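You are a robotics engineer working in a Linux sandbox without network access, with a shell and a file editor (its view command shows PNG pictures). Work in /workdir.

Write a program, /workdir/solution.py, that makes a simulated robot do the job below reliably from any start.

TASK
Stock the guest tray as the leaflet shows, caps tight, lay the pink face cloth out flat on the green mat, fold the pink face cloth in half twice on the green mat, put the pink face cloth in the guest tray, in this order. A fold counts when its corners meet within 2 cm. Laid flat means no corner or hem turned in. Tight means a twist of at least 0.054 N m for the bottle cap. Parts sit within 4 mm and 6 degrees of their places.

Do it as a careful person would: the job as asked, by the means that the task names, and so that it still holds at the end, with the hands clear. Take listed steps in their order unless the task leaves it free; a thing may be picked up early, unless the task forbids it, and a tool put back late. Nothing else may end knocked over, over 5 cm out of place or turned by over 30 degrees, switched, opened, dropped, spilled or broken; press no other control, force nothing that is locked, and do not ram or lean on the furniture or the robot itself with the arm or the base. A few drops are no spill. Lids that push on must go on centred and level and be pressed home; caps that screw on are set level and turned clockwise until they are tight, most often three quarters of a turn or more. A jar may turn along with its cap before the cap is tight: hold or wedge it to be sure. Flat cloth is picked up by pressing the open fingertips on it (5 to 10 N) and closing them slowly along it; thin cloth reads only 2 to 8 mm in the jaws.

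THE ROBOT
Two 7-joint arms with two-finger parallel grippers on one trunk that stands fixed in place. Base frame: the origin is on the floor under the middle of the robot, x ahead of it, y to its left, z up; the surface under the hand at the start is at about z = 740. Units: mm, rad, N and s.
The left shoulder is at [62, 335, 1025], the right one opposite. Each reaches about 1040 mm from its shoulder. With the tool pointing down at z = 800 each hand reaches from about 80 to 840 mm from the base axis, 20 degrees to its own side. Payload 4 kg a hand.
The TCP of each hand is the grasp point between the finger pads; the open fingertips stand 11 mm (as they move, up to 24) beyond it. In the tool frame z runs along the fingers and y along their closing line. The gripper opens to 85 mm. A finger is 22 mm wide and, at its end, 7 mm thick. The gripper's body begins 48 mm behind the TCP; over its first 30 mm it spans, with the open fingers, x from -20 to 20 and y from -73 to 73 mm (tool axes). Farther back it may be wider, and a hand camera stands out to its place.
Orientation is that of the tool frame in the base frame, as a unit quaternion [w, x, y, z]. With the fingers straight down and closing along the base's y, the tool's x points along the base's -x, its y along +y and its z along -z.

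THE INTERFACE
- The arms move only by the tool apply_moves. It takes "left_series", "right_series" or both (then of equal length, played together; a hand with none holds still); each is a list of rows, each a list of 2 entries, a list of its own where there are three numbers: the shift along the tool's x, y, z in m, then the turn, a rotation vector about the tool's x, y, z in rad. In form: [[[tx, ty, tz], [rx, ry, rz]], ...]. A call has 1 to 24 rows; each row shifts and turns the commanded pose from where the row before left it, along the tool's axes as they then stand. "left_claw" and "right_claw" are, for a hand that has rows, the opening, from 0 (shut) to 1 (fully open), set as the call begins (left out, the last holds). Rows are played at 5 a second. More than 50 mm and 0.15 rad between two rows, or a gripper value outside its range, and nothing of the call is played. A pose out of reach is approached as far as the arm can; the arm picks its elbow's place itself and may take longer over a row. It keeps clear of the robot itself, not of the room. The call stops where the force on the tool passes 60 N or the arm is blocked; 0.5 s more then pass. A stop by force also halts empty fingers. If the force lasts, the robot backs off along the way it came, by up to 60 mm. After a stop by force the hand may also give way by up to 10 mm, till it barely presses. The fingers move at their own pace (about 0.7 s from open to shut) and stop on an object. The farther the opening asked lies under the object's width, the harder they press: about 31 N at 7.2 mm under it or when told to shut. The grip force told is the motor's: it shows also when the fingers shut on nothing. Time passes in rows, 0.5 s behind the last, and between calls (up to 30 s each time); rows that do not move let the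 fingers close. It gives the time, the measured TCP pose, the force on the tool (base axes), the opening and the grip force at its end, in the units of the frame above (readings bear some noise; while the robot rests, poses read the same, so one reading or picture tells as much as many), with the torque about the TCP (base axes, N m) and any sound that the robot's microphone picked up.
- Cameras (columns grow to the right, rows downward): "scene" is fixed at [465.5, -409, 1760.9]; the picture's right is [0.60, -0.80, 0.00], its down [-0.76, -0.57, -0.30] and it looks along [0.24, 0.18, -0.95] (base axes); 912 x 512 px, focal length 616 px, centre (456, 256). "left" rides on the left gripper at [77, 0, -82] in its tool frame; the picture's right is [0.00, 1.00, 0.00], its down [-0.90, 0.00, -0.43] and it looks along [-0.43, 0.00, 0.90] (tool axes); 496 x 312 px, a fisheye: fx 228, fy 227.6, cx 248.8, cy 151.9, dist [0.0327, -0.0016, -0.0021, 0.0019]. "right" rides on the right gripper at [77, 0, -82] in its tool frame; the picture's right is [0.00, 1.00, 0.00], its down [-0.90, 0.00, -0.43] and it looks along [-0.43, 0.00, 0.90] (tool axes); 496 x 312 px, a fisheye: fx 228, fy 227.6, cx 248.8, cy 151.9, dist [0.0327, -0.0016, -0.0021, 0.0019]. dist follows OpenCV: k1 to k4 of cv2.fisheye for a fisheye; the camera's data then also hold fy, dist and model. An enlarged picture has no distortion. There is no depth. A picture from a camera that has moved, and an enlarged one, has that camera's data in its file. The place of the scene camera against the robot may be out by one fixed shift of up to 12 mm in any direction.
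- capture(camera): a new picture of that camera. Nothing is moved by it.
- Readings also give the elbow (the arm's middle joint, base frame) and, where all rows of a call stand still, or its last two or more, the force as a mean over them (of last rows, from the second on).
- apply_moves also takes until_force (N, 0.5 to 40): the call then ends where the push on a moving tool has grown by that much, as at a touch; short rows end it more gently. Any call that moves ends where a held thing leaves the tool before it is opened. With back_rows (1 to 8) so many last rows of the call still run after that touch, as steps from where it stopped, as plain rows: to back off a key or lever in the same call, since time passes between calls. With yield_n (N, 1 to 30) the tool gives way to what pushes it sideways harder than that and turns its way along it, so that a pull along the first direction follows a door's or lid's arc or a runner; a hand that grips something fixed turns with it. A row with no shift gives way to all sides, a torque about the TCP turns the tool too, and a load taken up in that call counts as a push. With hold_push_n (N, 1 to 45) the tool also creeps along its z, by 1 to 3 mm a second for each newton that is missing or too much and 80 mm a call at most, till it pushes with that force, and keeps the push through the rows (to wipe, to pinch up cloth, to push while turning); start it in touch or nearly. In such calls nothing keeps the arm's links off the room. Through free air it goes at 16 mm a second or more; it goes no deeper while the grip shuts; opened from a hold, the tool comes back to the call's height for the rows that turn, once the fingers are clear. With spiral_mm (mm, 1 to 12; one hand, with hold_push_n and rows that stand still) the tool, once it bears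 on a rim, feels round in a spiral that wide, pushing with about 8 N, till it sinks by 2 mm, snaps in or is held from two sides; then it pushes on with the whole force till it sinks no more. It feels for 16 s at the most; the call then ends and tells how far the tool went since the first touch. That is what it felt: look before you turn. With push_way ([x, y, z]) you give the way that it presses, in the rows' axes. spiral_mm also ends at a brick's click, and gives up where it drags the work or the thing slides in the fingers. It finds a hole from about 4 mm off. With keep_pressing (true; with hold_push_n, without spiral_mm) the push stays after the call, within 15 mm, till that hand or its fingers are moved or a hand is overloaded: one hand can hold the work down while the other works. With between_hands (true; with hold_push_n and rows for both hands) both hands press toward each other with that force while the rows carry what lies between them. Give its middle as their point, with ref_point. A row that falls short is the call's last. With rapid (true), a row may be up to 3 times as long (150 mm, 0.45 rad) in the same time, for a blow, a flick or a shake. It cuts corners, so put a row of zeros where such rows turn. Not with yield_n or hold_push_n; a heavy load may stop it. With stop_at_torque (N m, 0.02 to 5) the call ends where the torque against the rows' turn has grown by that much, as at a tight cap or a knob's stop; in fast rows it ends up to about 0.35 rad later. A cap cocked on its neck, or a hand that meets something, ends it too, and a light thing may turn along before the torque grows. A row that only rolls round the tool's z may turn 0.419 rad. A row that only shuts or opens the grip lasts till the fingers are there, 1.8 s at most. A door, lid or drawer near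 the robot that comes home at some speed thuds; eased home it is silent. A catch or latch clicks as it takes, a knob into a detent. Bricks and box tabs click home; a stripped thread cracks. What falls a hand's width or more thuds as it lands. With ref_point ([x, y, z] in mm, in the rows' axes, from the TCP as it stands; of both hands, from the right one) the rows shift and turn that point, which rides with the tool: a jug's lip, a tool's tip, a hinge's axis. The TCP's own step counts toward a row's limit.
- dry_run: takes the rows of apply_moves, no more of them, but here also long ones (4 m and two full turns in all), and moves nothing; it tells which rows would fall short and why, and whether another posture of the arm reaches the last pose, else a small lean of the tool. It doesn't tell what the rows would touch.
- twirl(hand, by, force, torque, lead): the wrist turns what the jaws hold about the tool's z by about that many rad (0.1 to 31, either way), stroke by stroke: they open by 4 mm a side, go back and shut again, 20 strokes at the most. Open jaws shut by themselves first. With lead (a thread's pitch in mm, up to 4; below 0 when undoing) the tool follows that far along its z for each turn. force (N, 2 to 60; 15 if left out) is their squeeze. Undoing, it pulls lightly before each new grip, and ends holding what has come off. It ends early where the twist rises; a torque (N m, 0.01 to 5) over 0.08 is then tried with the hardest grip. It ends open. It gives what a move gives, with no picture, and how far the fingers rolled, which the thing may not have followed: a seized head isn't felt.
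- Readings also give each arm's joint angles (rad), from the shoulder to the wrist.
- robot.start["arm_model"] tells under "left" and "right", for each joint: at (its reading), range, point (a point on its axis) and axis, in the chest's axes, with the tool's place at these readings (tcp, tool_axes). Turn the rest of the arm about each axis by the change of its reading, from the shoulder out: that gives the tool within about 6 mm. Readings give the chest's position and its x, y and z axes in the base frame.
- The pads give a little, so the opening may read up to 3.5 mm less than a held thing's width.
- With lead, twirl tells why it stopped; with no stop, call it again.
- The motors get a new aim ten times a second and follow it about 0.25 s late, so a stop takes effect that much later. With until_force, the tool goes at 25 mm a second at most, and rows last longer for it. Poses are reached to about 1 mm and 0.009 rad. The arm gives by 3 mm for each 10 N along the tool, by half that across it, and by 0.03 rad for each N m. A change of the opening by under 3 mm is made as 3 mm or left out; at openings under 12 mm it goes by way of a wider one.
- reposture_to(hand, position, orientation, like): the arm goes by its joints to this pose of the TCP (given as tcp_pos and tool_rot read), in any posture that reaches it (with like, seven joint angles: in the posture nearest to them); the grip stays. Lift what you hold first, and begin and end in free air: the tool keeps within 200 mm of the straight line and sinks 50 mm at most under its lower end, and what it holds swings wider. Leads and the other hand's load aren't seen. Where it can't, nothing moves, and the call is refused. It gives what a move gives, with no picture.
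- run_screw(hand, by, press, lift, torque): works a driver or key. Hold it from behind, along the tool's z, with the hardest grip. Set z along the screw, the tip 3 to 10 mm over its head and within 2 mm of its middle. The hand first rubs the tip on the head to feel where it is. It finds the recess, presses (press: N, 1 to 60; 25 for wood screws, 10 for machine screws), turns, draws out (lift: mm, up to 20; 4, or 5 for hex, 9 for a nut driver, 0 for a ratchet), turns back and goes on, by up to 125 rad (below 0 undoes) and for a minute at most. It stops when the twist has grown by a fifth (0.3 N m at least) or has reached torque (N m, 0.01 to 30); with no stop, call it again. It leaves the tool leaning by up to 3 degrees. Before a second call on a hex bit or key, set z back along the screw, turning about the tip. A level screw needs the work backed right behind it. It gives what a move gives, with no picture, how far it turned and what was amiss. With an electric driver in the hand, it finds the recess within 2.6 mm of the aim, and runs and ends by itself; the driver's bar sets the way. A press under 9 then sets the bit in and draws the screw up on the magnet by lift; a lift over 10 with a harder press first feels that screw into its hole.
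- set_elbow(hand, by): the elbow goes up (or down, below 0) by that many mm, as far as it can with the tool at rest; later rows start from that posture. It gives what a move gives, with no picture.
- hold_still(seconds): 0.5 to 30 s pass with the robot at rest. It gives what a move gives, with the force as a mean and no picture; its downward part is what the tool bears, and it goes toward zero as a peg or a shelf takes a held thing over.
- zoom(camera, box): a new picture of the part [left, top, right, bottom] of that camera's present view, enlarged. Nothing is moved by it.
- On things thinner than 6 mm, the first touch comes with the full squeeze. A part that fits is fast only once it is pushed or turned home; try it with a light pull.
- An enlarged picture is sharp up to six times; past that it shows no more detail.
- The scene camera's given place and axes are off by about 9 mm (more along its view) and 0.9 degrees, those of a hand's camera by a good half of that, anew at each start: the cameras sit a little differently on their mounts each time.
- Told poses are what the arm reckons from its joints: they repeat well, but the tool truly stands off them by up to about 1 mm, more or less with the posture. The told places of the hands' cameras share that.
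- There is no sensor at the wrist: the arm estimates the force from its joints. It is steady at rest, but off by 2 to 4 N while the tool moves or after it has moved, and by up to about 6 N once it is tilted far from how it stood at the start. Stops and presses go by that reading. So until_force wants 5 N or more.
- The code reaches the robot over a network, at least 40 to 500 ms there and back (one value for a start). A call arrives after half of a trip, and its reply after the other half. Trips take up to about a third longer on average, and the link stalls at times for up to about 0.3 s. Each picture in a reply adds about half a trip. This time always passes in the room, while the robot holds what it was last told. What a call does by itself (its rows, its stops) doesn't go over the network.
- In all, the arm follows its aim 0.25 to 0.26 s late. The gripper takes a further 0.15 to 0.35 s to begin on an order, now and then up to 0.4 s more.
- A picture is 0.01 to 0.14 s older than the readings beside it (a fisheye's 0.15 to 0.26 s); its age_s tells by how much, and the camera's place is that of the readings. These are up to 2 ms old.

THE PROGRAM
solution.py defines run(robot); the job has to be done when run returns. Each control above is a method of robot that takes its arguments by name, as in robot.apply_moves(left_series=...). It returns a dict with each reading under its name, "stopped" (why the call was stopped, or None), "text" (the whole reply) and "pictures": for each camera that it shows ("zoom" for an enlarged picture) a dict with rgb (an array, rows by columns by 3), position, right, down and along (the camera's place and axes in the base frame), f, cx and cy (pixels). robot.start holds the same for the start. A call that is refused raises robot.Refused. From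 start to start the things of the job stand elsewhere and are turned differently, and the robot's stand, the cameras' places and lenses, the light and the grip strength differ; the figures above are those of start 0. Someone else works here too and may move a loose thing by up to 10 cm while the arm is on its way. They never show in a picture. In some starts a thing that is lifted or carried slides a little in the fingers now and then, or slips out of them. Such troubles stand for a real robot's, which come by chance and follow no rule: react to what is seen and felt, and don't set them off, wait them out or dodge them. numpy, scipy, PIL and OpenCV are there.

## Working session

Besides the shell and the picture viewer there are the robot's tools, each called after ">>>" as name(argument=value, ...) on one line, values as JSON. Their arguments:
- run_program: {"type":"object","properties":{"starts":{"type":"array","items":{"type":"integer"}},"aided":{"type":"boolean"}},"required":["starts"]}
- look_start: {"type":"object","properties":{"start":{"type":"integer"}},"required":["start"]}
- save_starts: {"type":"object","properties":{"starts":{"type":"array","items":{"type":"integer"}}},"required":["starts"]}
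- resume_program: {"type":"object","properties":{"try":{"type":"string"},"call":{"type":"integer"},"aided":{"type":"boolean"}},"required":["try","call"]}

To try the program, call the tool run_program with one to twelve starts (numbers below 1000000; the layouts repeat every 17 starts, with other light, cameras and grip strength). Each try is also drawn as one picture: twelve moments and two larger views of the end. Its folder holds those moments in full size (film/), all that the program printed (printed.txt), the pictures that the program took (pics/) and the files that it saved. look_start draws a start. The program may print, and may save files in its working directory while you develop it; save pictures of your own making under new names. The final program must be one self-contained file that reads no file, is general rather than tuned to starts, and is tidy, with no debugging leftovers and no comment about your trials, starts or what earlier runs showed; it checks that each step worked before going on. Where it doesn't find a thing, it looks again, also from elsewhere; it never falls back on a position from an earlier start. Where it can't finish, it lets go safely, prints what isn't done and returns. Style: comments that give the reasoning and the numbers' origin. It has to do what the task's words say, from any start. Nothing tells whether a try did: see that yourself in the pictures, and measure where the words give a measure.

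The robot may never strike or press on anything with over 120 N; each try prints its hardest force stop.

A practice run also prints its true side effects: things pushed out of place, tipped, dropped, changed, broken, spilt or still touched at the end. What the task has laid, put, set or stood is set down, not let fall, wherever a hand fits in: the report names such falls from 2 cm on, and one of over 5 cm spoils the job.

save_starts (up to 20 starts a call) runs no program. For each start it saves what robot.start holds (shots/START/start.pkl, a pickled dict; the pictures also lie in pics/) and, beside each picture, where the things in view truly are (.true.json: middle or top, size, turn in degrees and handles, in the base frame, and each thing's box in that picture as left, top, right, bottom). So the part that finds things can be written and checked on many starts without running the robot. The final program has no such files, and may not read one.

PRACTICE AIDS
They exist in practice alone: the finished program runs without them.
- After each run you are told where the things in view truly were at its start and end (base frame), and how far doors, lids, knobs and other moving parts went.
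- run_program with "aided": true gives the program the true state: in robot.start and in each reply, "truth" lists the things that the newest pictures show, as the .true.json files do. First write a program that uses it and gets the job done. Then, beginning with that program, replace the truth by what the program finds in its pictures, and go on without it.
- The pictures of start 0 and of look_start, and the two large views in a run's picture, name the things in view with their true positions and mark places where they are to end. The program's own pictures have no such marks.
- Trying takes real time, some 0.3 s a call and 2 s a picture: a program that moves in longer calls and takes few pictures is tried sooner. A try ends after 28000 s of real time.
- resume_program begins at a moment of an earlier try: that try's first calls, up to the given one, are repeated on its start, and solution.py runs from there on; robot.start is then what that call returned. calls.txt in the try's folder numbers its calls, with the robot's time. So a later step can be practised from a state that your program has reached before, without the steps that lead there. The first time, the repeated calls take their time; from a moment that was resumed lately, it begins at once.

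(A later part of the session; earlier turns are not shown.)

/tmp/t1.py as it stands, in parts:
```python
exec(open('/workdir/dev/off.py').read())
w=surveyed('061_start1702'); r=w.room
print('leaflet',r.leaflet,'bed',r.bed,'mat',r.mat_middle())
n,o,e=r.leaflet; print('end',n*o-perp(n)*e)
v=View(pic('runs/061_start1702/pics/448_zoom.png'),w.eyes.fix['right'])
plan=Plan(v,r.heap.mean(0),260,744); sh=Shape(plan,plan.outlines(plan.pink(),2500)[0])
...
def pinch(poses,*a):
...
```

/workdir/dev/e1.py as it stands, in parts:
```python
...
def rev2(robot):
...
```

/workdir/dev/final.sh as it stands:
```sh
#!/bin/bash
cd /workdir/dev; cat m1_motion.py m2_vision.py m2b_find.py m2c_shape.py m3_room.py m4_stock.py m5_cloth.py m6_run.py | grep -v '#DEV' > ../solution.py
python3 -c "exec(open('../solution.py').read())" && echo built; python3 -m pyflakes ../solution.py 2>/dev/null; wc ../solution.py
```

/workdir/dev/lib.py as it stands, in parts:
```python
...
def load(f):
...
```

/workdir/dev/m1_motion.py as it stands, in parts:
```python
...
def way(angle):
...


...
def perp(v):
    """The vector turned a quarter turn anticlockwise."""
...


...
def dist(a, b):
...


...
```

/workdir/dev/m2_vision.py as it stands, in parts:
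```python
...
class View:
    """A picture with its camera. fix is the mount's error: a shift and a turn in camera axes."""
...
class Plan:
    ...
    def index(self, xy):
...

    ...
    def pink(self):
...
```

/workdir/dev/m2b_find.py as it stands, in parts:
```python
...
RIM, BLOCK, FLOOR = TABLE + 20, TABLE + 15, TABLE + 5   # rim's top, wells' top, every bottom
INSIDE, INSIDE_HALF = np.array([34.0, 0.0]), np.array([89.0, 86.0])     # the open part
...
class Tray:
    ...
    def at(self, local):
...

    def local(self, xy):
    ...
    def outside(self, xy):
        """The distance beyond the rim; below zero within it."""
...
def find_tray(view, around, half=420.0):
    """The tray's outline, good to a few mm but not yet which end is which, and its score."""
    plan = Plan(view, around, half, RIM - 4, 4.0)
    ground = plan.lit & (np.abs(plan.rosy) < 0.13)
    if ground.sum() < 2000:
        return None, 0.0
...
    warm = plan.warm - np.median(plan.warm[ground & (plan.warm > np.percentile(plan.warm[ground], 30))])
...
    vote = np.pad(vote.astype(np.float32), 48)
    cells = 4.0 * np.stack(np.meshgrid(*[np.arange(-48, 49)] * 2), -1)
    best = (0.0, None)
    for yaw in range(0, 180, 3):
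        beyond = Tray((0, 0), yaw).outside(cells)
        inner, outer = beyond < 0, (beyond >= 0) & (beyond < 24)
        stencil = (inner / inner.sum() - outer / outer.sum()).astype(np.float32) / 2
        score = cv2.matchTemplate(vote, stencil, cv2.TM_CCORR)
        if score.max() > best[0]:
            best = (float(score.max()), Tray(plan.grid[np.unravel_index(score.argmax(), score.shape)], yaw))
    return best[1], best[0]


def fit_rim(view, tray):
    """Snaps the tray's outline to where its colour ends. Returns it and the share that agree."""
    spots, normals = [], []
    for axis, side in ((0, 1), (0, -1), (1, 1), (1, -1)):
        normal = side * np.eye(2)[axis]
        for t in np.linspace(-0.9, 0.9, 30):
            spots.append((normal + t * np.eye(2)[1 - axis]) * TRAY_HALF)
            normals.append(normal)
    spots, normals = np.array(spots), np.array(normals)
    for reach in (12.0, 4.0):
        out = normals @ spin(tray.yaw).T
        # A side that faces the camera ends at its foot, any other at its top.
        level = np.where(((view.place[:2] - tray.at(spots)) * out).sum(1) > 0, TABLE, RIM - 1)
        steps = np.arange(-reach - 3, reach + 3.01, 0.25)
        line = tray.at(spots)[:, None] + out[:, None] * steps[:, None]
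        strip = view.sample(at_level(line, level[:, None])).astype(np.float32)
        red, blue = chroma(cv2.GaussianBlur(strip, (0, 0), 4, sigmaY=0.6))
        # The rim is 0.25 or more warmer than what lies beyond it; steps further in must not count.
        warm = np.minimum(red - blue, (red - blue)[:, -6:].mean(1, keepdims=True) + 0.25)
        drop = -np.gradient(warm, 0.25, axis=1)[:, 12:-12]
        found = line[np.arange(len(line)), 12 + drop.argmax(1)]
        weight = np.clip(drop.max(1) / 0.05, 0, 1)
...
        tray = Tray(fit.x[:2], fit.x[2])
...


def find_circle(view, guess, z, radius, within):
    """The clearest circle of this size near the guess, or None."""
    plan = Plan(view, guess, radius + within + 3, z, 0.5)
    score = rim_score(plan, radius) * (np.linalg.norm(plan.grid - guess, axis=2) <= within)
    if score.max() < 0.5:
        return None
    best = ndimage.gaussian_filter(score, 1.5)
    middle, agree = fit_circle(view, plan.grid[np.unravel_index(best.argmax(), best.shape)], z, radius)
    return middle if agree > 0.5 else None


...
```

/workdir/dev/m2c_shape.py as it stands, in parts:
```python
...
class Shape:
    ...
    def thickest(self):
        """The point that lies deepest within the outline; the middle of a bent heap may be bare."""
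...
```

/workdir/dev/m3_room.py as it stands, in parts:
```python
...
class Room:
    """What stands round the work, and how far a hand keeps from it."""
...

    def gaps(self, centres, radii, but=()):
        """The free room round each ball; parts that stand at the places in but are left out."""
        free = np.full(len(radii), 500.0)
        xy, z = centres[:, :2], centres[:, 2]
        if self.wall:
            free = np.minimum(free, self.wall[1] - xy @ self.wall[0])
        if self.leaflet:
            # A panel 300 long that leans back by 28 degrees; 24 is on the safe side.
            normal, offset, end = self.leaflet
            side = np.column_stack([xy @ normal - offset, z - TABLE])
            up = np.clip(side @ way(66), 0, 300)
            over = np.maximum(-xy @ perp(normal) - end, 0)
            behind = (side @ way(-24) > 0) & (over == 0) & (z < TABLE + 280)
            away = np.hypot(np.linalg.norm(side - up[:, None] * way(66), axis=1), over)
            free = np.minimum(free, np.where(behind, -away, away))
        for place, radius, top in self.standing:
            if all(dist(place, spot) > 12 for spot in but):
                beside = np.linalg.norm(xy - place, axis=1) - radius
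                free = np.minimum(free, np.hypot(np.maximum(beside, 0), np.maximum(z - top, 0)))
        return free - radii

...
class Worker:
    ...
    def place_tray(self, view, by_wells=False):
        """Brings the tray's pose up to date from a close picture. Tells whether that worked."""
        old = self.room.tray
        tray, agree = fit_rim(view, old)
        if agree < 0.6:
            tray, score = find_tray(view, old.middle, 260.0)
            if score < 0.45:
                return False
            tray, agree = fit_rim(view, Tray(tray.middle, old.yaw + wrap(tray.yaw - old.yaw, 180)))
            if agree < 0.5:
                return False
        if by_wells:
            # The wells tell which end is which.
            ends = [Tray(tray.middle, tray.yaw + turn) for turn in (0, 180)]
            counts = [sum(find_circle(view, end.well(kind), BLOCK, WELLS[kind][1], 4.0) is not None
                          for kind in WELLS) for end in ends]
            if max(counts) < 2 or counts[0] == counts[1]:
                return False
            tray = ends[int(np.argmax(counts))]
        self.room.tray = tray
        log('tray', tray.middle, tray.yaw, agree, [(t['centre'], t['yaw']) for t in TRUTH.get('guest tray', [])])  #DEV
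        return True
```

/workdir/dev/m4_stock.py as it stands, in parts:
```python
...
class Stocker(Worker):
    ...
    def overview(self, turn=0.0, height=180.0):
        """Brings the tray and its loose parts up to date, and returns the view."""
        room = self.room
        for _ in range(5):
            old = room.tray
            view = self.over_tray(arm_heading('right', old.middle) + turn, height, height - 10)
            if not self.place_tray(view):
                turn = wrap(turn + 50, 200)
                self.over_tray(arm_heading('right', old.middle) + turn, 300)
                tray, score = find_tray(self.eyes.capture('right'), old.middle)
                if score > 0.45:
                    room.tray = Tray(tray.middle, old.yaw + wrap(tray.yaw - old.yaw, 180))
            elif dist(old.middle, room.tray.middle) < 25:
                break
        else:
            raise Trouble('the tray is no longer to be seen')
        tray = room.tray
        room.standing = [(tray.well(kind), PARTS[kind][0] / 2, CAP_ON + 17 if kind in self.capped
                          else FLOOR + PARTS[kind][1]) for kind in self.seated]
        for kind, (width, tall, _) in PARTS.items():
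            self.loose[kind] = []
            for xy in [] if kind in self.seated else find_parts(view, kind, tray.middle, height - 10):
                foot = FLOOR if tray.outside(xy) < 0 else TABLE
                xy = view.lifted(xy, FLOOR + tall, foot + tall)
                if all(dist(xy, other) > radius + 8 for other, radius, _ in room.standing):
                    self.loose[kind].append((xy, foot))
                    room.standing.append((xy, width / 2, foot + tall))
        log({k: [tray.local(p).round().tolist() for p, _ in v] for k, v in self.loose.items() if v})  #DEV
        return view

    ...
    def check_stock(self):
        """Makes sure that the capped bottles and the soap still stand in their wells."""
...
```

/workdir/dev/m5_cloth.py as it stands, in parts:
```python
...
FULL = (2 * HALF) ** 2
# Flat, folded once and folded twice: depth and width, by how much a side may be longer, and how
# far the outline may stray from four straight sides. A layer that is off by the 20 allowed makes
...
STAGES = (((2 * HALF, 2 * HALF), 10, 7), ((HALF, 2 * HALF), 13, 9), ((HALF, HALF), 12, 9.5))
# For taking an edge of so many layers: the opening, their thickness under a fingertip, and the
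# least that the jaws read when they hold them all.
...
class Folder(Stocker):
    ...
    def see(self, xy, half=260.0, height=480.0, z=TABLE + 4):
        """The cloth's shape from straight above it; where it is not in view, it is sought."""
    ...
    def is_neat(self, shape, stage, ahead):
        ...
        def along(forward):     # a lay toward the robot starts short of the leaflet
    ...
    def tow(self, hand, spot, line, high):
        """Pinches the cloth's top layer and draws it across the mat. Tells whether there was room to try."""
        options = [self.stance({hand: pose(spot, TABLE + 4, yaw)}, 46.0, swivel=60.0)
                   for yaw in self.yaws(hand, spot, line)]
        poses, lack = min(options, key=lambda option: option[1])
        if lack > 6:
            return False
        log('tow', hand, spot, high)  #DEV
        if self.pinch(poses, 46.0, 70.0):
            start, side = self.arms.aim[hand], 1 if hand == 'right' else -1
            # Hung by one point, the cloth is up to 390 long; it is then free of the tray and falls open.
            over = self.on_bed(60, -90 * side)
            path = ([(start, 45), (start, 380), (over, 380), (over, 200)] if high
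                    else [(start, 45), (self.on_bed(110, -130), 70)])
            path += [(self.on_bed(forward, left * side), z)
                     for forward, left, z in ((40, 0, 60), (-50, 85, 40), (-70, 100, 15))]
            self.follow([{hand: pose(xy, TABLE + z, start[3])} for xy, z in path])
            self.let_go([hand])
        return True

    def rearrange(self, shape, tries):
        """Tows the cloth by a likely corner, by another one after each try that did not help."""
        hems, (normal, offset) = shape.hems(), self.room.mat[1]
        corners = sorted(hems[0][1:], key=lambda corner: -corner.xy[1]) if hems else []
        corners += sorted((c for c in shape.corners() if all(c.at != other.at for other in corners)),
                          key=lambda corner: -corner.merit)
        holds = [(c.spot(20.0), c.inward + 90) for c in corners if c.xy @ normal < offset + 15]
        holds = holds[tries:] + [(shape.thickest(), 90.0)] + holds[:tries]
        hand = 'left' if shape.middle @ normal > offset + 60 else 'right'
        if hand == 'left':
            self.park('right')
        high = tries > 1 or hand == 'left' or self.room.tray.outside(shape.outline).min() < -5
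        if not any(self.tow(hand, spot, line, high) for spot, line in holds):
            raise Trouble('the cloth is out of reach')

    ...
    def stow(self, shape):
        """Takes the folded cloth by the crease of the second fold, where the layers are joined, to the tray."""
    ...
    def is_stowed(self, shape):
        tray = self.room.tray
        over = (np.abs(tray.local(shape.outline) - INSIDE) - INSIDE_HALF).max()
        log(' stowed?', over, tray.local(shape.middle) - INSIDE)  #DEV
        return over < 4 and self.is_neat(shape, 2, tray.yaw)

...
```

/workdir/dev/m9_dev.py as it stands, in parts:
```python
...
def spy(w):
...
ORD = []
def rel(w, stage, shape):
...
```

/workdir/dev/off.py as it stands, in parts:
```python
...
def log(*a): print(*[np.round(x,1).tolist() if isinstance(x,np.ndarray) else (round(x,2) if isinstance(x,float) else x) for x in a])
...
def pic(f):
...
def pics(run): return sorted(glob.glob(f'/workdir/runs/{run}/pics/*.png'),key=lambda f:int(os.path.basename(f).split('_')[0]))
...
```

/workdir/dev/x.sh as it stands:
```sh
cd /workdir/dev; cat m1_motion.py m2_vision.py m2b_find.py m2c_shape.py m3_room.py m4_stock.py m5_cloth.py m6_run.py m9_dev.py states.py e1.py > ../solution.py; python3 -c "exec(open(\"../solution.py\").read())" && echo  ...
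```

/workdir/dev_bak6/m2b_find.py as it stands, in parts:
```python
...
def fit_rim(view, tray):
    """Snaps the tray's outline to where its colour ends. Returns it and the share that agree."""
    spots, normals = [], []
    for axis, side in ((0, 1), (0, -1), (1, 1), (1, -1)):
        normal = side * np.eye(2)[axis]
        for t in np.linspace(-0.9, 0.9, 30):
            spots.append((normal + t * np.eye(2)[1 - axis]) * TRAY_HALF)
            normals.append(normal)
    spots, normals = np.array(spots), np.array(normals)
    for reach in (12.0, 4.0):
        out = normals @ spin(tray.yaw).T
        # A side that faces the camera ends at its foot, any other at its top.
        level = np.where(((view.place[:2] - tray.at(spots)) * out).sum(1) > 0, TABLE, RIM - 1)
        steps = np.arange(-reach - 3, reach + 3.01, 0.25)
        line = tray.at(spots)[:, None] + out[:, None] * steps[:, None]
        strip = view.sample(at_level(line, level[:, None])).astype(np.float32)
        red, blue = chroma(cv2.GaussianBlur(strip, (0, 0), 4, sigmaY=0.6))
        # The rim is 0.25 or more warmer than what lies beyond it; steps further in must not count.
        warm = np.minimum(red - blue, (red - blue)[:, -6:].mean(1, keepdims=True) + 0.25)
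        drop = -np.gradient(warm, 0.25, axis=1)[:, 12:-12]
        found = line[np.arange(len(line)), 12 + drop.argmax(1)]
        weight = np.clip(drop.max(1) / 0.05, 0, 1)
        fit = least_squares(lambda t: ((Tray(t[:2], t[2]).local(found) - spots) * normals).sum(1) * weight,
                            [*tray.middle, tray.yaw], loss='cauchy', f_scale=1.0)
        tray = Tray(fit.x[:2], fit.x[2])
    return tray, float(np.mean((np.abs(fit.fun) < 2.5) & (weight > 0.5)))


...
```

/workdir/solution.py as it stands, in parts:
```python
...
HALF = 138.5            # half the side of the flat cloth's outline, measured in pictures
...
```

View /tmp/a.png

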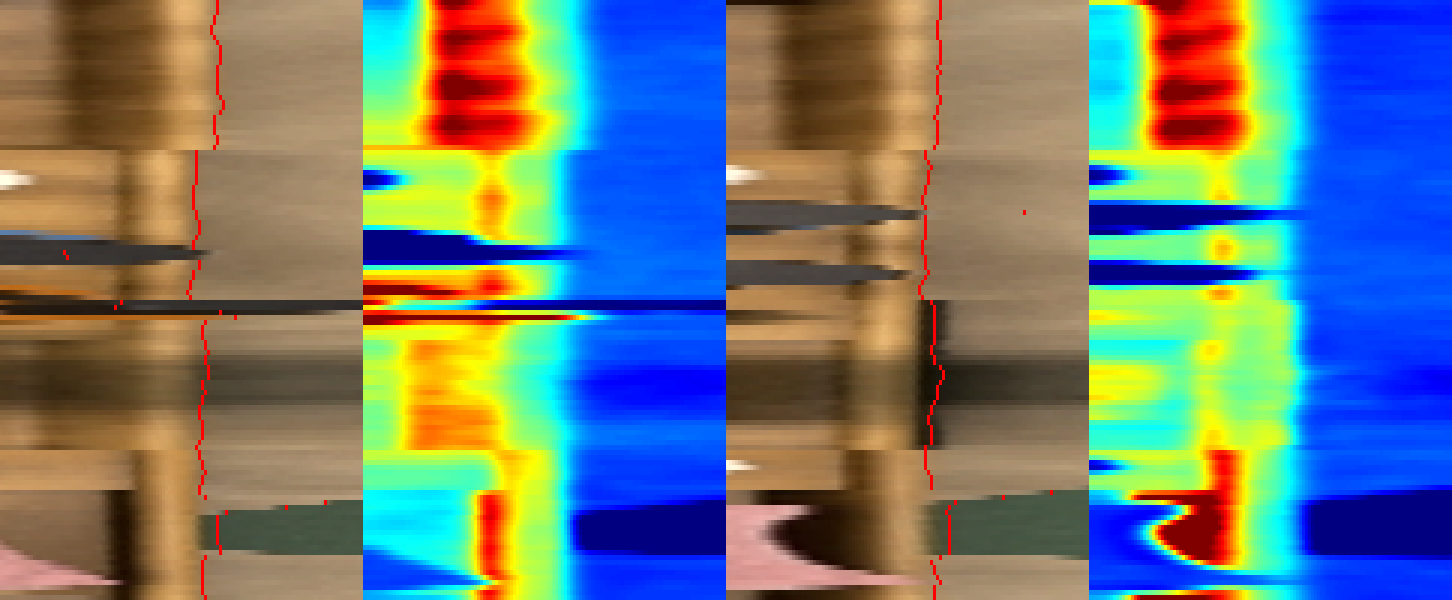

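```bash
cd /workdir; python3 - <<'EOF'
s=open('dev/m2b_find.py').read()
old=s[s.index("        fit = least_squares(lambda t: ((Tray(t[:2], t[2]).local(found)"):s.index("def find_circle")]
new='''        # Blur carries the colour outward by up to 3 all round; that margin is the fourth unknown.
        fit = least_squares(lambda t: (((Tray(t[:2], t[2]).local(found) - spots) * normals).sum(1) - t[3]) * weight,
                            [*tray.middle, tray.yaw, 1.0], loss='cauchy', f_scale=1.0,
                            bounds=([-np.inf] * 3 + [-0.5], [np.inf] * 3 + [3.0]))
        tray = Tray(fit.x[:2], fit.x[2])
    return tray, float(np.mean((np.abs(fit.fun) < 2.0) & (weight > 0.5)))


'''
s=s.replace(old,new)
old=s[s.index("    # The tray is about 0.4 warmer"):s.index("    vote = np.pad(vote")]
new='''    # The tray is about 0.4 warmer than the counter, which fills most of any wide picture. What is
    # hidden counts neither way, and nor does the pink cloth, which may lie in the tray or beside it.
    warm = plan.warm - np.median(plan.warm[ground & (plan.warm > np.percentile(plan.warm[ground], 30))])
    vote = np.where((warm > 0.15) & (plan.rosy < 0.13) & (plan.rosy > -0.2), 1.0, -1.0) * (plan.lit & ~plan.pink())
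'''
s=s.replace(old,new)
open('dev/m2b_find.py','w').write(s)
EOF
cat > /tmp/t4.py <<'EOF'
exec(open('/workdir/dev/off.py').read())
R=pickle.load(open('/tmp/rooms.pkl','rb'))
g=dict(globals()); exec(open('/workdir/dev_bak6/m2b_find.py').read(),g)
for run in sorted(R):
    rd,fix=R[run]; fs=[f for f in pics(run) if 'zoom' in f]
    fs=fs[-9:] if run=='061_start1714' else fs[:2]+fs[-1:]
    out=[]
    for f in fs:
        v=View(pic(f),fix); t0=Tray(*rd['tray'])
        t,s=find_tray(v,t0.middle,260.); to,so=g['find_tray'](v,t0.middle,260.)
        if t is None: out.append('none'); continue
        t1,a=fit_rim(v,t); t2,ao=g['fit_rim'](v,t)
        bad=max(fit_rim(v,Tray(t1.middle+d*way(t1.yaw+k),t1.yaw))[1] for d in (25,60) for k in (0,90,180,270))
        out.append(f'find {so:.2f}>{s:.2f} agree {ao:.2f}>{a:.2f} d {dist(t1.middle,t2.middle):.1f} {t1.yaw-t2.yaw:.1f} bad {bad:.2f}')
    print(run,' | '.join(out),flush=True)
EOF
python3 /tmp/t4.py
```

```text
057_start290 find 0.72>0.72 agree 1.00>1.00 d 0.2 0.1 bad 0.57 | find 0.82>0.82 agree 0.97>1.00 d 0.5 -0.0 bad 0.67 | find 0.37>0.59 agree 1.00>1.00 d 0.1 0.0 bad 0.53
057_start296 find 0.20>0.20 agree 1.00>0.97 d 0.3 -0.1 bad 0.52 | find 0.79>0.79 agree 0.82>0.93 d 0.3 0.4 bad 0.65 | find 0.45>0.65 agree 0.90>0.95 d 0.3 0.5 bad 0.72
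057_start297 find 0.47>0.47 agree 1.00>1.00 d 0.3 0.2 bad 0.53 | find 0.80>0.80 agree 1.00>1.00 d 0.7 -0.1 bad 0.66 | find 0.37>0.58 agree 0.98>0.98 d 0.4 0.1 bad 0.65
057_start298 find 0.38>0.38 agree 1.00>1.00 d 0.2 0.1 bad 0.55 | find 0.84>0.84 agree 1.00>1.00 d 0.5 0.2 bad 0.55 | find 0.35>0.55 agree 0.98>0.98 d 0.1 0.0 bad 0.52
057_start299 find 0.84>0.84 agree 1.00>1.00 d 0.0 -0.0 bad 0.54 | find 0.83>0.83 agree 0.93>0.93 d 0.3 -0.0 bad 0.64 | find 0.42>0.63 agree 0.91>0.91 d 0.2 -0.1 bad 0.71
057_start302 find 0.76>0.76 agree 1.00>1.00 d 0.2 0.0 bad 0.53 | find 0.79>0.79 agree 0.99>0.99 d 0.2 -0.0 bad 0.68 | find 0.40>0.61 agree 0.97>0.97 d 0.3 0.0 bad 0.72
057_start303 find 0.65>0.65 agree 1.00>0.99 d 0.0 -0.0 bad 0.53 | find 0.82>0.82 agree 0.95>0.95 d 0.1 0.0 bad 0.54 | find 0.40>0.61 agree 0.95>0.95 d 0.0 0.0 bad 0.55
057_start305 find 0.74>0.74 agree 1.00>1.00 d 0.0 0.0 bad 0.57 | find 0.84>0.84 agree 1.00>1.00 d 0.0 -0.0 bad 0.57 | find 0.43>0.64 agree 1.00>1.00 d 0.1 0.0 bad 0.60
061_start1700 find 0.31>0.31 agree 0.86>1.00 d 1.0 0.2 bad 0.54 | find 0.72>0.72 agree 0.93>0.97 d 0.9 -0.2 bad 0.73 | find 0.37>0.59 agree 0.98>1.00 d 0.7 0.1 bad 0.55
061_start1701 find 0.70>0.70 agree 1.00>1.00 d 0.1 0.1 bad 0.53 | find 0.82>0.82 agree 1.00>1.00 d 0.2 0.1 bad 0.52 | find 0.40>0.62 agree 1.00>1.00 d 0.0 0.1 bad 0.51
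061_start1702 find 0.50>0.50 agree 1.00>1.00 d 0.2 0.0 bad 0.52 | find 0.84>0.84 agree 0.98>0.97 d 0.4 -0.0 bad 0.62 | find 0.41>0.62 agree 1.00>1.00 d 0.3 -0.0 bad 0.72
061_start1703 find 0.37>0.37 agree 0.69>1.00 d 1.2 -0.8 bad 0.68 | find 0.79>0.79 agree 0.72>0.97 d 2.0 -0.2 bad 0.54 | find 0.38>0.59 agree 0.69>1.00 d 1.5 -0.4 bad 0.72
061_start1704 find 0.78>0.78 agree 1.00>1.00 d 0.0 -0.0 bad 0.68 | find 0.82>0.82 agree 1.00>1.00 d 0.0 -0.0 bad 0.52 | find 0.41>0.61 agree 0.99>0.99 d 0.0 0.0 bad 0.66
061_start1705 find 0.21>0.21 agree 1.00>1.00 d 0.2 0.0 bad 0.53 | find 0.70>0.70 agree 1.00>1.00 d 0.1 0.0 bad 0.53 | find 0.37>0.58 agree 0.99>0.99 d 0.0 0.0 bad 0.58
061_start1706 find 0.38>0.38 agree 0.83>1.00 d 1.3 -0.1 bad 0.53 | find 0.78>0.78 agree 0.72>0.90 d 1.4 -0.1 bad 0.53 | find 0.37>0.58 agree 0.82>0.94 d 1.1 -0.1 bad 0.50
061_start1707 find 0.19>0.19 agree 1.00>1.00 d 0.0 0.0 bad 0.53 | find 0.83>0.83 agree 0.96>0.96 d 0.1 0.0 bad 0.65 | find 0.43>0.64 agree 0.97>0.97 d 0.1 -0.0 bad 0.72
061_start1711 find 0.83>0.83 agree 1.00>1.00 d 0.0 -0.0 bad 0.54 | find 0.83>0.83 agree 0.90>0.90 d 0.2 0.0 bad 0.66 | find 0.42>0.62 agree 0.95>0.93 d 0.1 -0.0 bad 0.69
061_start1712 find 0.75>0.75 agree 0.97>1.00 d 0.3 0.1 bad 0.54 | find 0.76>0.76 agree 0.95>1.00 d 0.2 0.1 bad 0.55 | find 0.37>0.59 agree 0.96>1.00 d 0.4 0.1 bad 0.53
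061_start1714 find 0.37>0.58 agree 0.63>0.97 d 1.6 -0.1 bad 0.57 | find 0.33>0.55 agree 0.48>0.97 d 2.2 -0.1 bad 0.56 | find 0.30>0.51 agree 0.59>1.00 d 2.0 -0.0 bad 0.57 | find 0.31>0.52 agree 0.51>0.98 d 2.7 -0.1 bad 0.59 | find 0.29>0.50 agree 0.56>1.00 d 1.8 0.0 bad 0.54 | find 0.26>0.47 agree 0.51>1.00 d 2.4 -0.1 bad 0.51 | find 0.35>0.56 agree 0.67>1.00 d 1.6 0.0 bad 0.51 | find 0.32>0.54 agree 0.50>0.98 d 2.3 -0.1 bad 0.54 | find 0.37>0.58 agree 0.59>0.97 d 1.8 -0.1 bad 0.56
061_start1715 find 0.83>0.83 agree 1.00>1.00 d 0.0 0.0 bad 0.53 | find 0.83>0.83 agree 0.94>0.92 d 0.3 -0.0 bad 0.51 | find 0.41>0.62 agree 1.00>0.99 d 0.2 -0.0 bad 0.51
```

```bash
cd /workdir; python3 - <<'EOF'
s=open('dev/m3_room.py').read()
s=s.replace('''        if agree < 0.6:
            tray, score = find_tray(view, old.middle, 260.0)
            if score < 0.45:
                return False
''','''        if agree < 0.8:     # a tray that was moved along one of its sides still fits by up to 0.75
            tray, score = find_tray(view, old.middle, 260.0)
            if score < 0.4:
                return False
''').replace('''            if agree < 0.5:
                return False
        if by_wells''','''            if agree < 0.6:
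                return False
        if by_wells''')
open('dev/m3_room.py','w').write(s)
s=open('dev/m4_stock.py').read()
s=s.replace("if score > 0.45:\n                    room.tray","if score > 0.4:\n                    room.tray")
open('dev/m4_stock.py','w').write(s)
EOF
python3 /tmp/t1.py; python3 - <<'EOF'
import cv2,numpy as np
a=cv2.imread('/workdir/runs/061_start1702/pics/448_zoom.png'); b=cv2.imread('/workdir/runs/061_start1702/pics/000_scene.png')
a=cv2.resize(a,None,fx=512/a.shape[0],fy=512/a.shape[0])
cv2.imwrite('/tmp/a.png',np.hstack([a,b]))
EOF
```

```text
fix [78.0, -67.0, 68.0, 1.0, -1.0, -0.0] 19 0.11
tray [545.1, -383.4] 68.8 1.0 []
leaflet (array([ 0.99965732, -0.02617695]), np.float64(871.5732931258556), np.float64(327.10611871359515)) bed [ 690.07822182 -163.13470799] mat [ 693.13012213 -166.08189386]
end [ 862.71198677 -349.80915666]
[ 866.53587661 -452.64210188] [(array([ 880., -583.]), 0.89), (array([ 951., -531.]), 0.26), (array([ 922., -366.]), 0.95), (array([ 769., -367.]), 0.53), (array([ 823., -503.]), 0.02)] [(np.float64(0.36), array([ 880., -583.]), array([ 922., -366.])), (np.float64(0.27), array([ 769., -367.]), array([ 880., -583.])), (0.07, array([ 922., -366.]), array([ 880., -583.]))]
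tow right [904.5, -385.2] False
pinch [ 912. -378.  749.   43.   30.   28.]
[ 912. -378.  785.   43.   26.    9.] 0 [20, 18, 17, 15, 12, 10, 10, 10]
[ 802. -291.  810.   43.    6.    0.] 0 [10, 0, 3, 13, 29, 44, 60, 72]
[ 730. -162.  800.   43.    0.    0.] 0 [72, 79, 86, 94, 94, 93, 92, 91]
[639. -79. 780.  43.   0.   0.] 0 [91, 88, 85, 82, 80, 77, 74, 71]
[618. -64. 755.  43.   0.   0.] 0 [71, 67, 64, 60, 57, 53, 50, 46]
```

View /tmp/a.png

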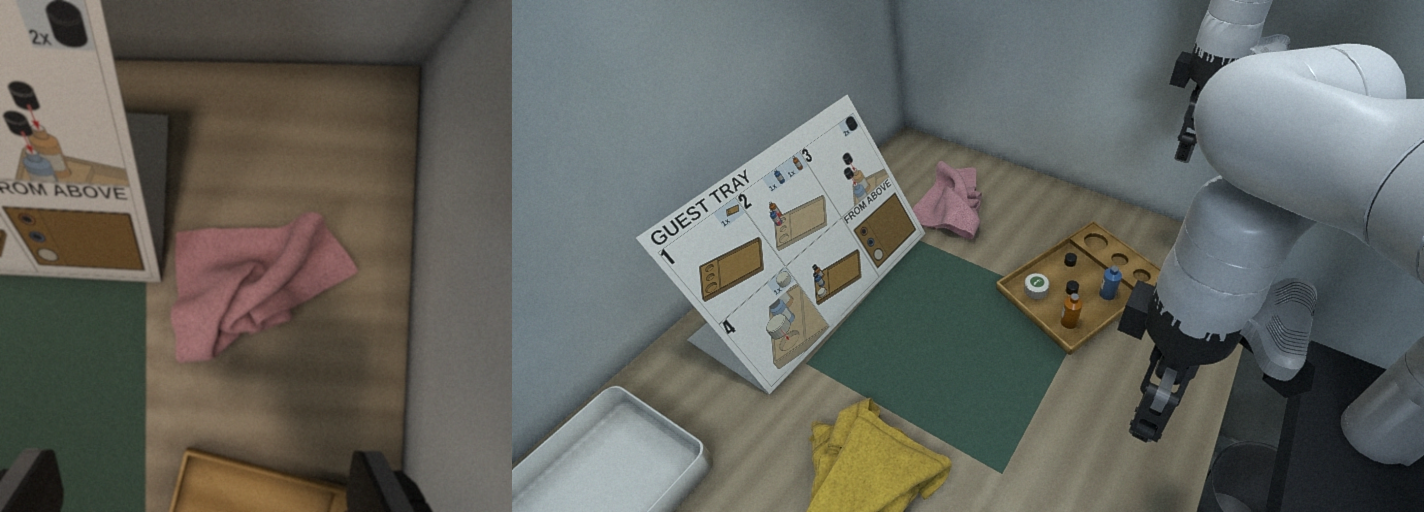

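```bash
cd /workdir; python3 - <<'EOF'
s=open('dev/m3_room.py').read()
s=s.replace('''    def gaps(self, centres, radii, but=()):''','''    def past_leaflet(self, xy):
        """How far points lie beyond the line of the leaflet's foot; below zero before it."""
        return xy @ self.leaflet[0] - self.leaflet[1] if self.leaflet else np.full(np.shape(xy)[:-1], -500.0)

    def off_leaflet(self, xy):
        """A point nearby where the cloth, some 140 wide when it hangs, is clear of the leaflet and its end."""
        back = self.past_leaflet(xy) + 120
        if back <= 0:
            return xy
        normal, _, end = self.leaflet
        beside = -xy @ perp(normal) - end
        return xy - back * normal - (max(70 - beside, 0) if beside > 0 else 0) * perp(normal)

    def gaps(self, centres, radii, but=()):''')
open('dev/m3_room.py','w').write(s)
s=open('dev/m5_cloth.py').read()
s=s.replace('''([(start, 45), (start, 380), (over, 380), (over, 200)] if high''','''([(start, 45), (self.room.off_leaflet(start[:2]), 380), (over, 380), (over, 200)] if high''')
s=s.replace('''        holds = holds[tries:] + [(shape.thickest(), 90.0)] + holds[:tries]
''','''        holds.sort(key=lambda hold: self.room.past_leaflet(hold[0]) > -20)
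        holds = holds[tries:] + [(shape.thickest(), 90.0)] + holds[:tries]
''')
s=s.replace('''        high = tries > 1 or hand == 'left' or self.room.tray.outside(shape.outline).min() < -5
''','''        # Drawn along the counter, cloth that lies on the tray or beside the leaflet would take them along.
        high = (tries > 1 or hand == 'left' or self.room.tray.outside(shape.outline).min() < -5
                or self.room.past_leaflet(shape.outline).max() > 10)
''')
open('dev/m5_cloth.py','w').write(s)
EOF
python3 /tmp/t1.py | tail -12
cat > /tmp/t6.py <<'EOF'
exec(open('/workdir/dev/off.py').read())
R=pickle.load(open('/tmp/rooms.pkl','rb'))
for run,(rd,fix) in sorted(R.items(),key=lambda kv:int(kv[0].split('start')[1])%17):
    r=Room(); r.__dict__.update(rd)
    if r.heap is None: print(run,'no heap'); continue
    n,o,e=r.leaflet
    print(run,int(run.split('start')[1])%17,'heap',r.heap.mean(0).round(),'past',r.past_leaflet(r.heap).max().round(),'beside',(-r.heap@perp(n)-e).min().round(),(-r.heap@perp(n)-e).max().round(),'dist bed',round(dist(r.heap.mean(0),r.bed)))
EOF
python3 /tmp/t6.py
```

```text
leaflet (array([ 0.99965732, -0.02617695]), np.float64(871.5732931258556), np.float64(327.10611871359515)) bed [ 690.07822182 -163.13470799] mat [ 693.13012213 -166.08189386]
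end [ 862.71198677 -349.80915666]
[ 866.53587661 -452.64210188] [(array([ 880., -583.]), 0.89), (array([ 951., -531.]), 0.26), (array([ 922., -366.]), 0.95), (array([ 769., -367.]), 0.53), (array([ 823., -503.]), 0.02)] [(np.float64(0.36), array([ 880., -583.]), array([ 922., -366.])), (np.float64(0.27), array([ 769., -367.]), array([ 880., -583.])), (0.07, array([ 922., -366.]), array([ 880., -583.]))]
tow right [791.1, -387.1] True
pinch [ 799. -379.  743.   45.    5.    5.]
[ 799. -379.  785.   45.    5.   -0.] 0 [33, 39, 45, 51, 55, 58, 60, 62]
[ 741. -417. 1120.   45.   17.   -2.] 0 [62, 93, 124, 155, 184, 186, 181, 177]
[ 752. -252. 1120.   45.   19.    2.] 0 [177, 199, 221, 244, 254, 253, 252, 252]
[ 752. -252.  940.   45.    4.    0.] 0 [252, 240, 229, 218, 207, 196, 185, 169]
[ 730. -162.  800.   45.    0.    0.] 0 [169, 163, 157, 150, 144, 131, 111, 91]
[639. -79. 780.  45.   0.   0.] 0 [91, 88, 85, 82, 80, 77, 74, 71]
[618. -64. 755.  45.   0.   0.] 0 [71, 67, 64, 60, 57, 53, 50, 46]
061_start1700 0 heap [ 807. -446.] past -7.0 beside 57.0 292.0 dist bed 375
057_start290 1 heap [ 783. -459.] past -2.0 beside 100.0 333.0 dist bed 376
061_start1701 1 heap [ 789. -461.] past -0.0 beside 100.0 336.0 dist bed 378
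061_start1702 2 heap [ 873. -458.] past 104.0 beside 10.0 226.0 dist bed 347
061_start1703 3 heap [ 782. -444.] past 38.0 beside 107.0 345.0 dist bed 361
061_start1704 4 heap [ 824. -417.] past 23.0 beside 73.0 304.0 dist bed 359
061_start1705 5 heap [ 773. -472.] past 89.0 beside 124.0 353.0 dist bed 335
061_start1706 6 heap [ 806. -419.] past 16.0 beside 81.0 306.0 dist bed 349
057_start296 7 heap [ 770. -468.] past 92.0 beside 74.0 304.0 dist bed 344
061_start1707 7 heap [ 773. -473.] past 93.0 beside 76.0 308.0 dist bed 347
057_start297 8 heap [ 742. -459.] past -37.0 beside 84.0 310.0 dist bed 364
057_start298 9 heap [ 804. -398.] past 9.0 beside -76.0 153.0 dist bed 329
057_start299 10 heap [ 824. -416.] past 139.0 beside 59.0 282.0 dist bed 354
061_start1711 11 heap [ 844. -542.] past 76.0 beside 7.0 253.0 dist bed 367
061_start1712 12 heap [ 767. -379.] past 95.0 beside 40.0 268.0 dist bed 309
057_start302 13 heap [ 786. -459.] past 115.0 beside 118.0 352.0 dist bed 388
057_start303 14 heap [ 833. -404.] past 52.0 beside 13.0 249.0 dist bed 352
061_start1714 14 heap [ 831. -408.] past 54.0 beside 13.0 253.0 dist bed 354
061_start1715 15 heap [ 787. -553.] past -28.0 beside 51.0 284.0 dist bed 372
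057_start305 16 heap [ 771. -437.] past -20.0 beside 6.0 226.0 dist bed 350
```

```bash
cd /workdir; python3 - <<'EOF'
s=open('dev/m3_room.py').read()
a=s.index('    def past_leaflet'); b=s.index('    def gaps(self, centres')
s=s[:a]+'''    def by_leaflet(self, xy):
        """How far points lie beyond the line of the leaflet's foot, and how far right of its end."""
        normal, offset, end = self.leaflet or (way(0), 2000.0, 0.0)
        return xy @ normal - offset, -xy @ perp(normal) - end

    def behind_leaflet(self, xy):
        """Tells for points whether the way from them to the mat, which runs at about 45 degrees, meets the leaflet."""
        past, beside = self.by_leaflet(xy)
        return (past > 0) & (beside < past + 15)

    def off_leaflet(self, xy):
        """A point nearby where the cloth, some 140 wide when it hangs, is clear of the leaflet and its end."""
        past, beside = self.by_leaflet(xy)
        if past < -120:
            return xy
        normal = self.leaflet[0]
        return xy - (past + 120) * normal - (max(70 - beside, 0) if beside > 0 else 0) * perp(normal)

'''+s[b:]
open('dev/m3_room.py','w').write(s)
s=open('dev/m5_cloth.py').read()
s=s.replace("self.room.past_leaflet(hold[0]) > -20","self.room.behind_leaflet(hold[0])")
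s=s.replace("self.room.past_leaflet(shape.outline).max() > 10","self.room.behind_leaflet(shape.outline).any()")
s=s.replace("cloth that lies on the tray or beside the leaflet would take them along","cloth that lies on the tray or behind the leaflet would take them along")
open('dev/m5_cloth.py','w').write(s)
EOF
python3 /tmp/t1.py | tail -9 | head -4
cat > /tmp/t6.py <<'EOF'
exec(open('/workdir/dev/off.py').read())
R=pickle.load(open('/tmp/rooms.pkl','rb'))
for run,(rd,fix) in sorted(R.items(),key=lambda kv:int(kv[0].split('start')[1])%17):
    r=Room(); r.__dict__.update(rd)
    p,b=r.by_leaflet(r.heap)
    print(run,int(run.split('start')[1])%17,r.behind_leaflet(r.heap).any(),(p-b)[p>0].max().round() if (p>0).any() else None)
EOF
python3 /tmp/t6.py
cat > dev/e_end.py <<'EOF'
exec_src = None
def run(robot):
    global P; P = {}
    w, shape = rev2(robot)
    c = spy(w); ORD[:] = list(np.argsort(c[:, 2])); rel(w, 2, shape)
    w.stow(shape); w.overview()
    shape = w.see(w.room.tray.at(INSIDE), 180.0, 360.0, FLOOR + 12)
    rel(w, 3, shape); log('X stowed', w.is_stowed(shape))
    w.check_stock()
EOF
(sed -n '1,/^def st(/p' dev/e_lay.py | head -n -1; cat dev/e_end.py) > dev/e1.py; bash dev/x.sh
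```

```text
tow right [886.2, -553.9] True
pinch [ 897. -557.  747.  -14.   26.   -6.]
[ 897. -557.  785.  -14.   26.   -7.] 0 [30, 34, 34, 34, 34, 34, 34, 35]
[ 737. -552. 1120.  -14.   20.   -7.] 0 [35, 35, 35, 36, 36, 36, 37, 37]
061_start1700 0 False None
057_start290 1 False None
061_start1701 1 False None
061_start1702 2 True 36.0
061_start1703 3 False -131.0
061_start1704 4 False -79.0
061_start1705 5 False -54.0
061_start1706 6 False -88.0
057_start296 7 True -9.0
061_start1707 7 True -11.0
057_start297 8 False None
057_start298 9 True 38.0
057_start299 10 True 27.0
061_start1711 11 True -4.0
061_start1712 12 True 33.0
057_start302 13 False -45.0
057_start303 14 False -32.0
061_start1714 14 False -31.0
061_start1715 15 False None
057_start305 16 False None
built
```

>>> resume_program(try="061_start1714", call=482, aided=true)

```text
start 1714: the program ran to its end; ended at 843 s after 34 calls; force stops 0; side effects: none; picture: runs/073_start1714/film.png
truly, at the start (base frame, mm): guest tray middle [450.0, -359.0, 750.0], turned 151.0 degrees; little shampoo bottle middle [355.0, -359.0, 780.0], turned 151.0 degrees; little lotion bottle middle [441.0, -407.0, 780.0], turned 151.0 degrees; round soap middle [402.0, -285.0, 757.0], turned 151.0 degrees; bottle cap middle [425.0, -345.0, 753.0], turned 151.0 degrees; bottle cap middle [491.0, -325.0, 753.0], turned 151.0 degrees; pink face cloth middle [819.0, -380.0, 762.0], its own corners [[859.0, -324.0, 743.0], [769.0, -363.0, 743.0], [776.0, -517.0, 743.0], [925.0, -342.0, 744.0]], 33% lying open; green mat top [640.0, -115.0, 740.0], turned -90.0 degrees; guest tray inside top [420.0, -343.0, 745.0], turned 151.0 degrees; yellow t-shirt middle [624.0, 154.0, 763.0], its own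 corners (two of the hem, then the upper outer ends) [[535.0, 135.0, 742.0], [605.0, 76.0, 755.0], [679.0, 67.0, 751.0], [589.0, 256.0, 741.0]], the middle of its top edge [731.0, 122.0, 754.0], 24% lying open; guest tray leaflet middle [931.0, -40.0, 873.0], turned -84.0 degrees
truly, at the end (base frame, mm): guest tray middle [455.0, -355.0, 750.0], turned 152.0 degrees; little shampoo bottle middle [507.0, -451.0, 780.0], turned 152.0 degrees; little lotion bottle middle [532.0, -405.0, 780.0], turned 152.0 degrees; round soap middle [560.0, -352.0, 757.0], turned 151.0 degrees; bottle cap middle [532.0, -405.0, 814.0], turned -29.0 degrees; bottle cap middle [507.0, -451.0, 814.0], turned -29.0 degrees; pink face cloth middle [426.0, -339.0, 758.0], its own corners [[515.0, -305.0, 754.0], [511.0, -297.0, 762.0], [509.0, -310.0, 773.0], [509.0, -311.0, 748.0]], 26% lying open; green mat top [640.0, -115.0, 740.0], turned -90.0 degrees; guest tray inside top [425.0, -339.0, 745.0], turned 152.0 degrees; folded blue t-shirt middle [611.0, 394.0, 770.0], turned -89.0 degrees; folded blue t-shirt middle [607.0, 387.0, 750.0], turned -91.0 degrees; yellow t-shirt middle [624.0, 154.0, 763.0], its own corners (two of the hem, then the upper outer ends) [[535.0, 135.0, 742.0], [605.0, 76.0, 755.0], [679.0, 67.0, 751.0], [589.0, 256.0, 741.0]], the middle of its top edge [731.0, 122.0, 754.0], 24% lying open
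```

```bash
cd /workdir; grep -vE "^(  true|tray)" runs/073_start1714/log.txt | cut -c1-220; f=$(ls runs/073_start1714/v*cloth.png | tail -1); cp $f /tmp/a.png
```

```text
revived 795.30 795.30
X 2 [[7, 1], [9, -1], [3, -3]] z [3, 10, 18, 26] spread 9
 moved? 0 15088 11692
 pinch [('r', 12.4, [750.0, -2.0, 1.0, 15.0])]
stow [(1, 90), (91, -180)] 90.00
 held 11.50
{}
C 839.70 [509.0, -311.0, 748.0] [[6.0, 6.0, 6.0], [2.0, 14.0, 14.0], [0.0, 1.0, 25.0]] spread 14.14
X 3 [[8, 2], [13, -5], [1, 0]] z [8, 14, 22, 33] spread 14
 stowed? -6.01 [-0.6, -2.1]
 neat? 2 [10.0, -8.8, -2.5, 6.7] 7.36
X stowed True
{}
amiss set()
```

View /tmp/a.png

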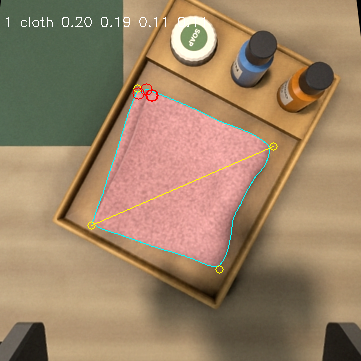

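```bash
cd /workdir; python3 - <<'EOF'
s=open('dev/m5_cloth.py').read()
old=s[s.index("# Flat, folded once and folded twice: depth"):s.index("# For taking an edge of so many")]
new='''# Flat, folded once, folded twice and stowed: depth and width, by how much a side may be longer, and
# how far the outline may stray from four straight sides. A layer that is off by the 20 allowed makes
# a side 10 to 20 longer or notches a corner by 10; a corner that is turned in dents it by as much.
# Stowing leaves the crease bowed where it was held.
STAGES = (((2 * HALF, 2 * HALF), 10, 7), ((HALF, 2 * HALF), 13, 9), ((HALF, HALF), 12, 9.5), ((HALF, HALF), 17, 12))
'''
s=s.replace(old,new).replace("self.is_neat(shape, 2, tray.yaw)","self.is_neat(shape, 3, tray.yaw)")
old=s[s.index("        holds.sort(key=lambda hold: self.room.behind"):s.index("        holds = holds[tries:]")]
s=s.replace(old,'''        behind = self.room.behind_leaflet(shape.outline).any()
        if behind:
            holds.sort(key=lambda hold: self.room.by_leaflet(hold[0])[0])
''')
s=s.replace('''        high = (tries > 1 or hand == 'left' or self.room.tray.outside(shape.outline).min() < -5
                or self.room.behind_leaflet(shape.outline).any())
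''','''        high = tries > 1 or hand == 'left' or behind or self.room.tray.outside(shape.outline).min() < -5
''')
open('dev/m5_cloth.py','w').write(s)
EOF
python3 /tmp/t1.py | tail -9 | head -4; bash dev/final.sh; awk 'length>120' solution.py; cp solution.py dev_bak6/solution_final2.py; : > dev/e1.py; bash dev/x.sh
```

```text
tow right [791.1, -387.1] True
pinch [ 799. -379.  743.   45.    5.    5.]
[ 799. -379.  785.   45.    5.   -0.] 0 [33, 39, 45, 51, 55, 58, 60, 62]
[ 741. -417. 1120.   45.   17.   -2.] 0 [62, 93, 124, 155, 184, 186, 181, 177]
built
  2076  13247 105988 ../solution.py
built
```

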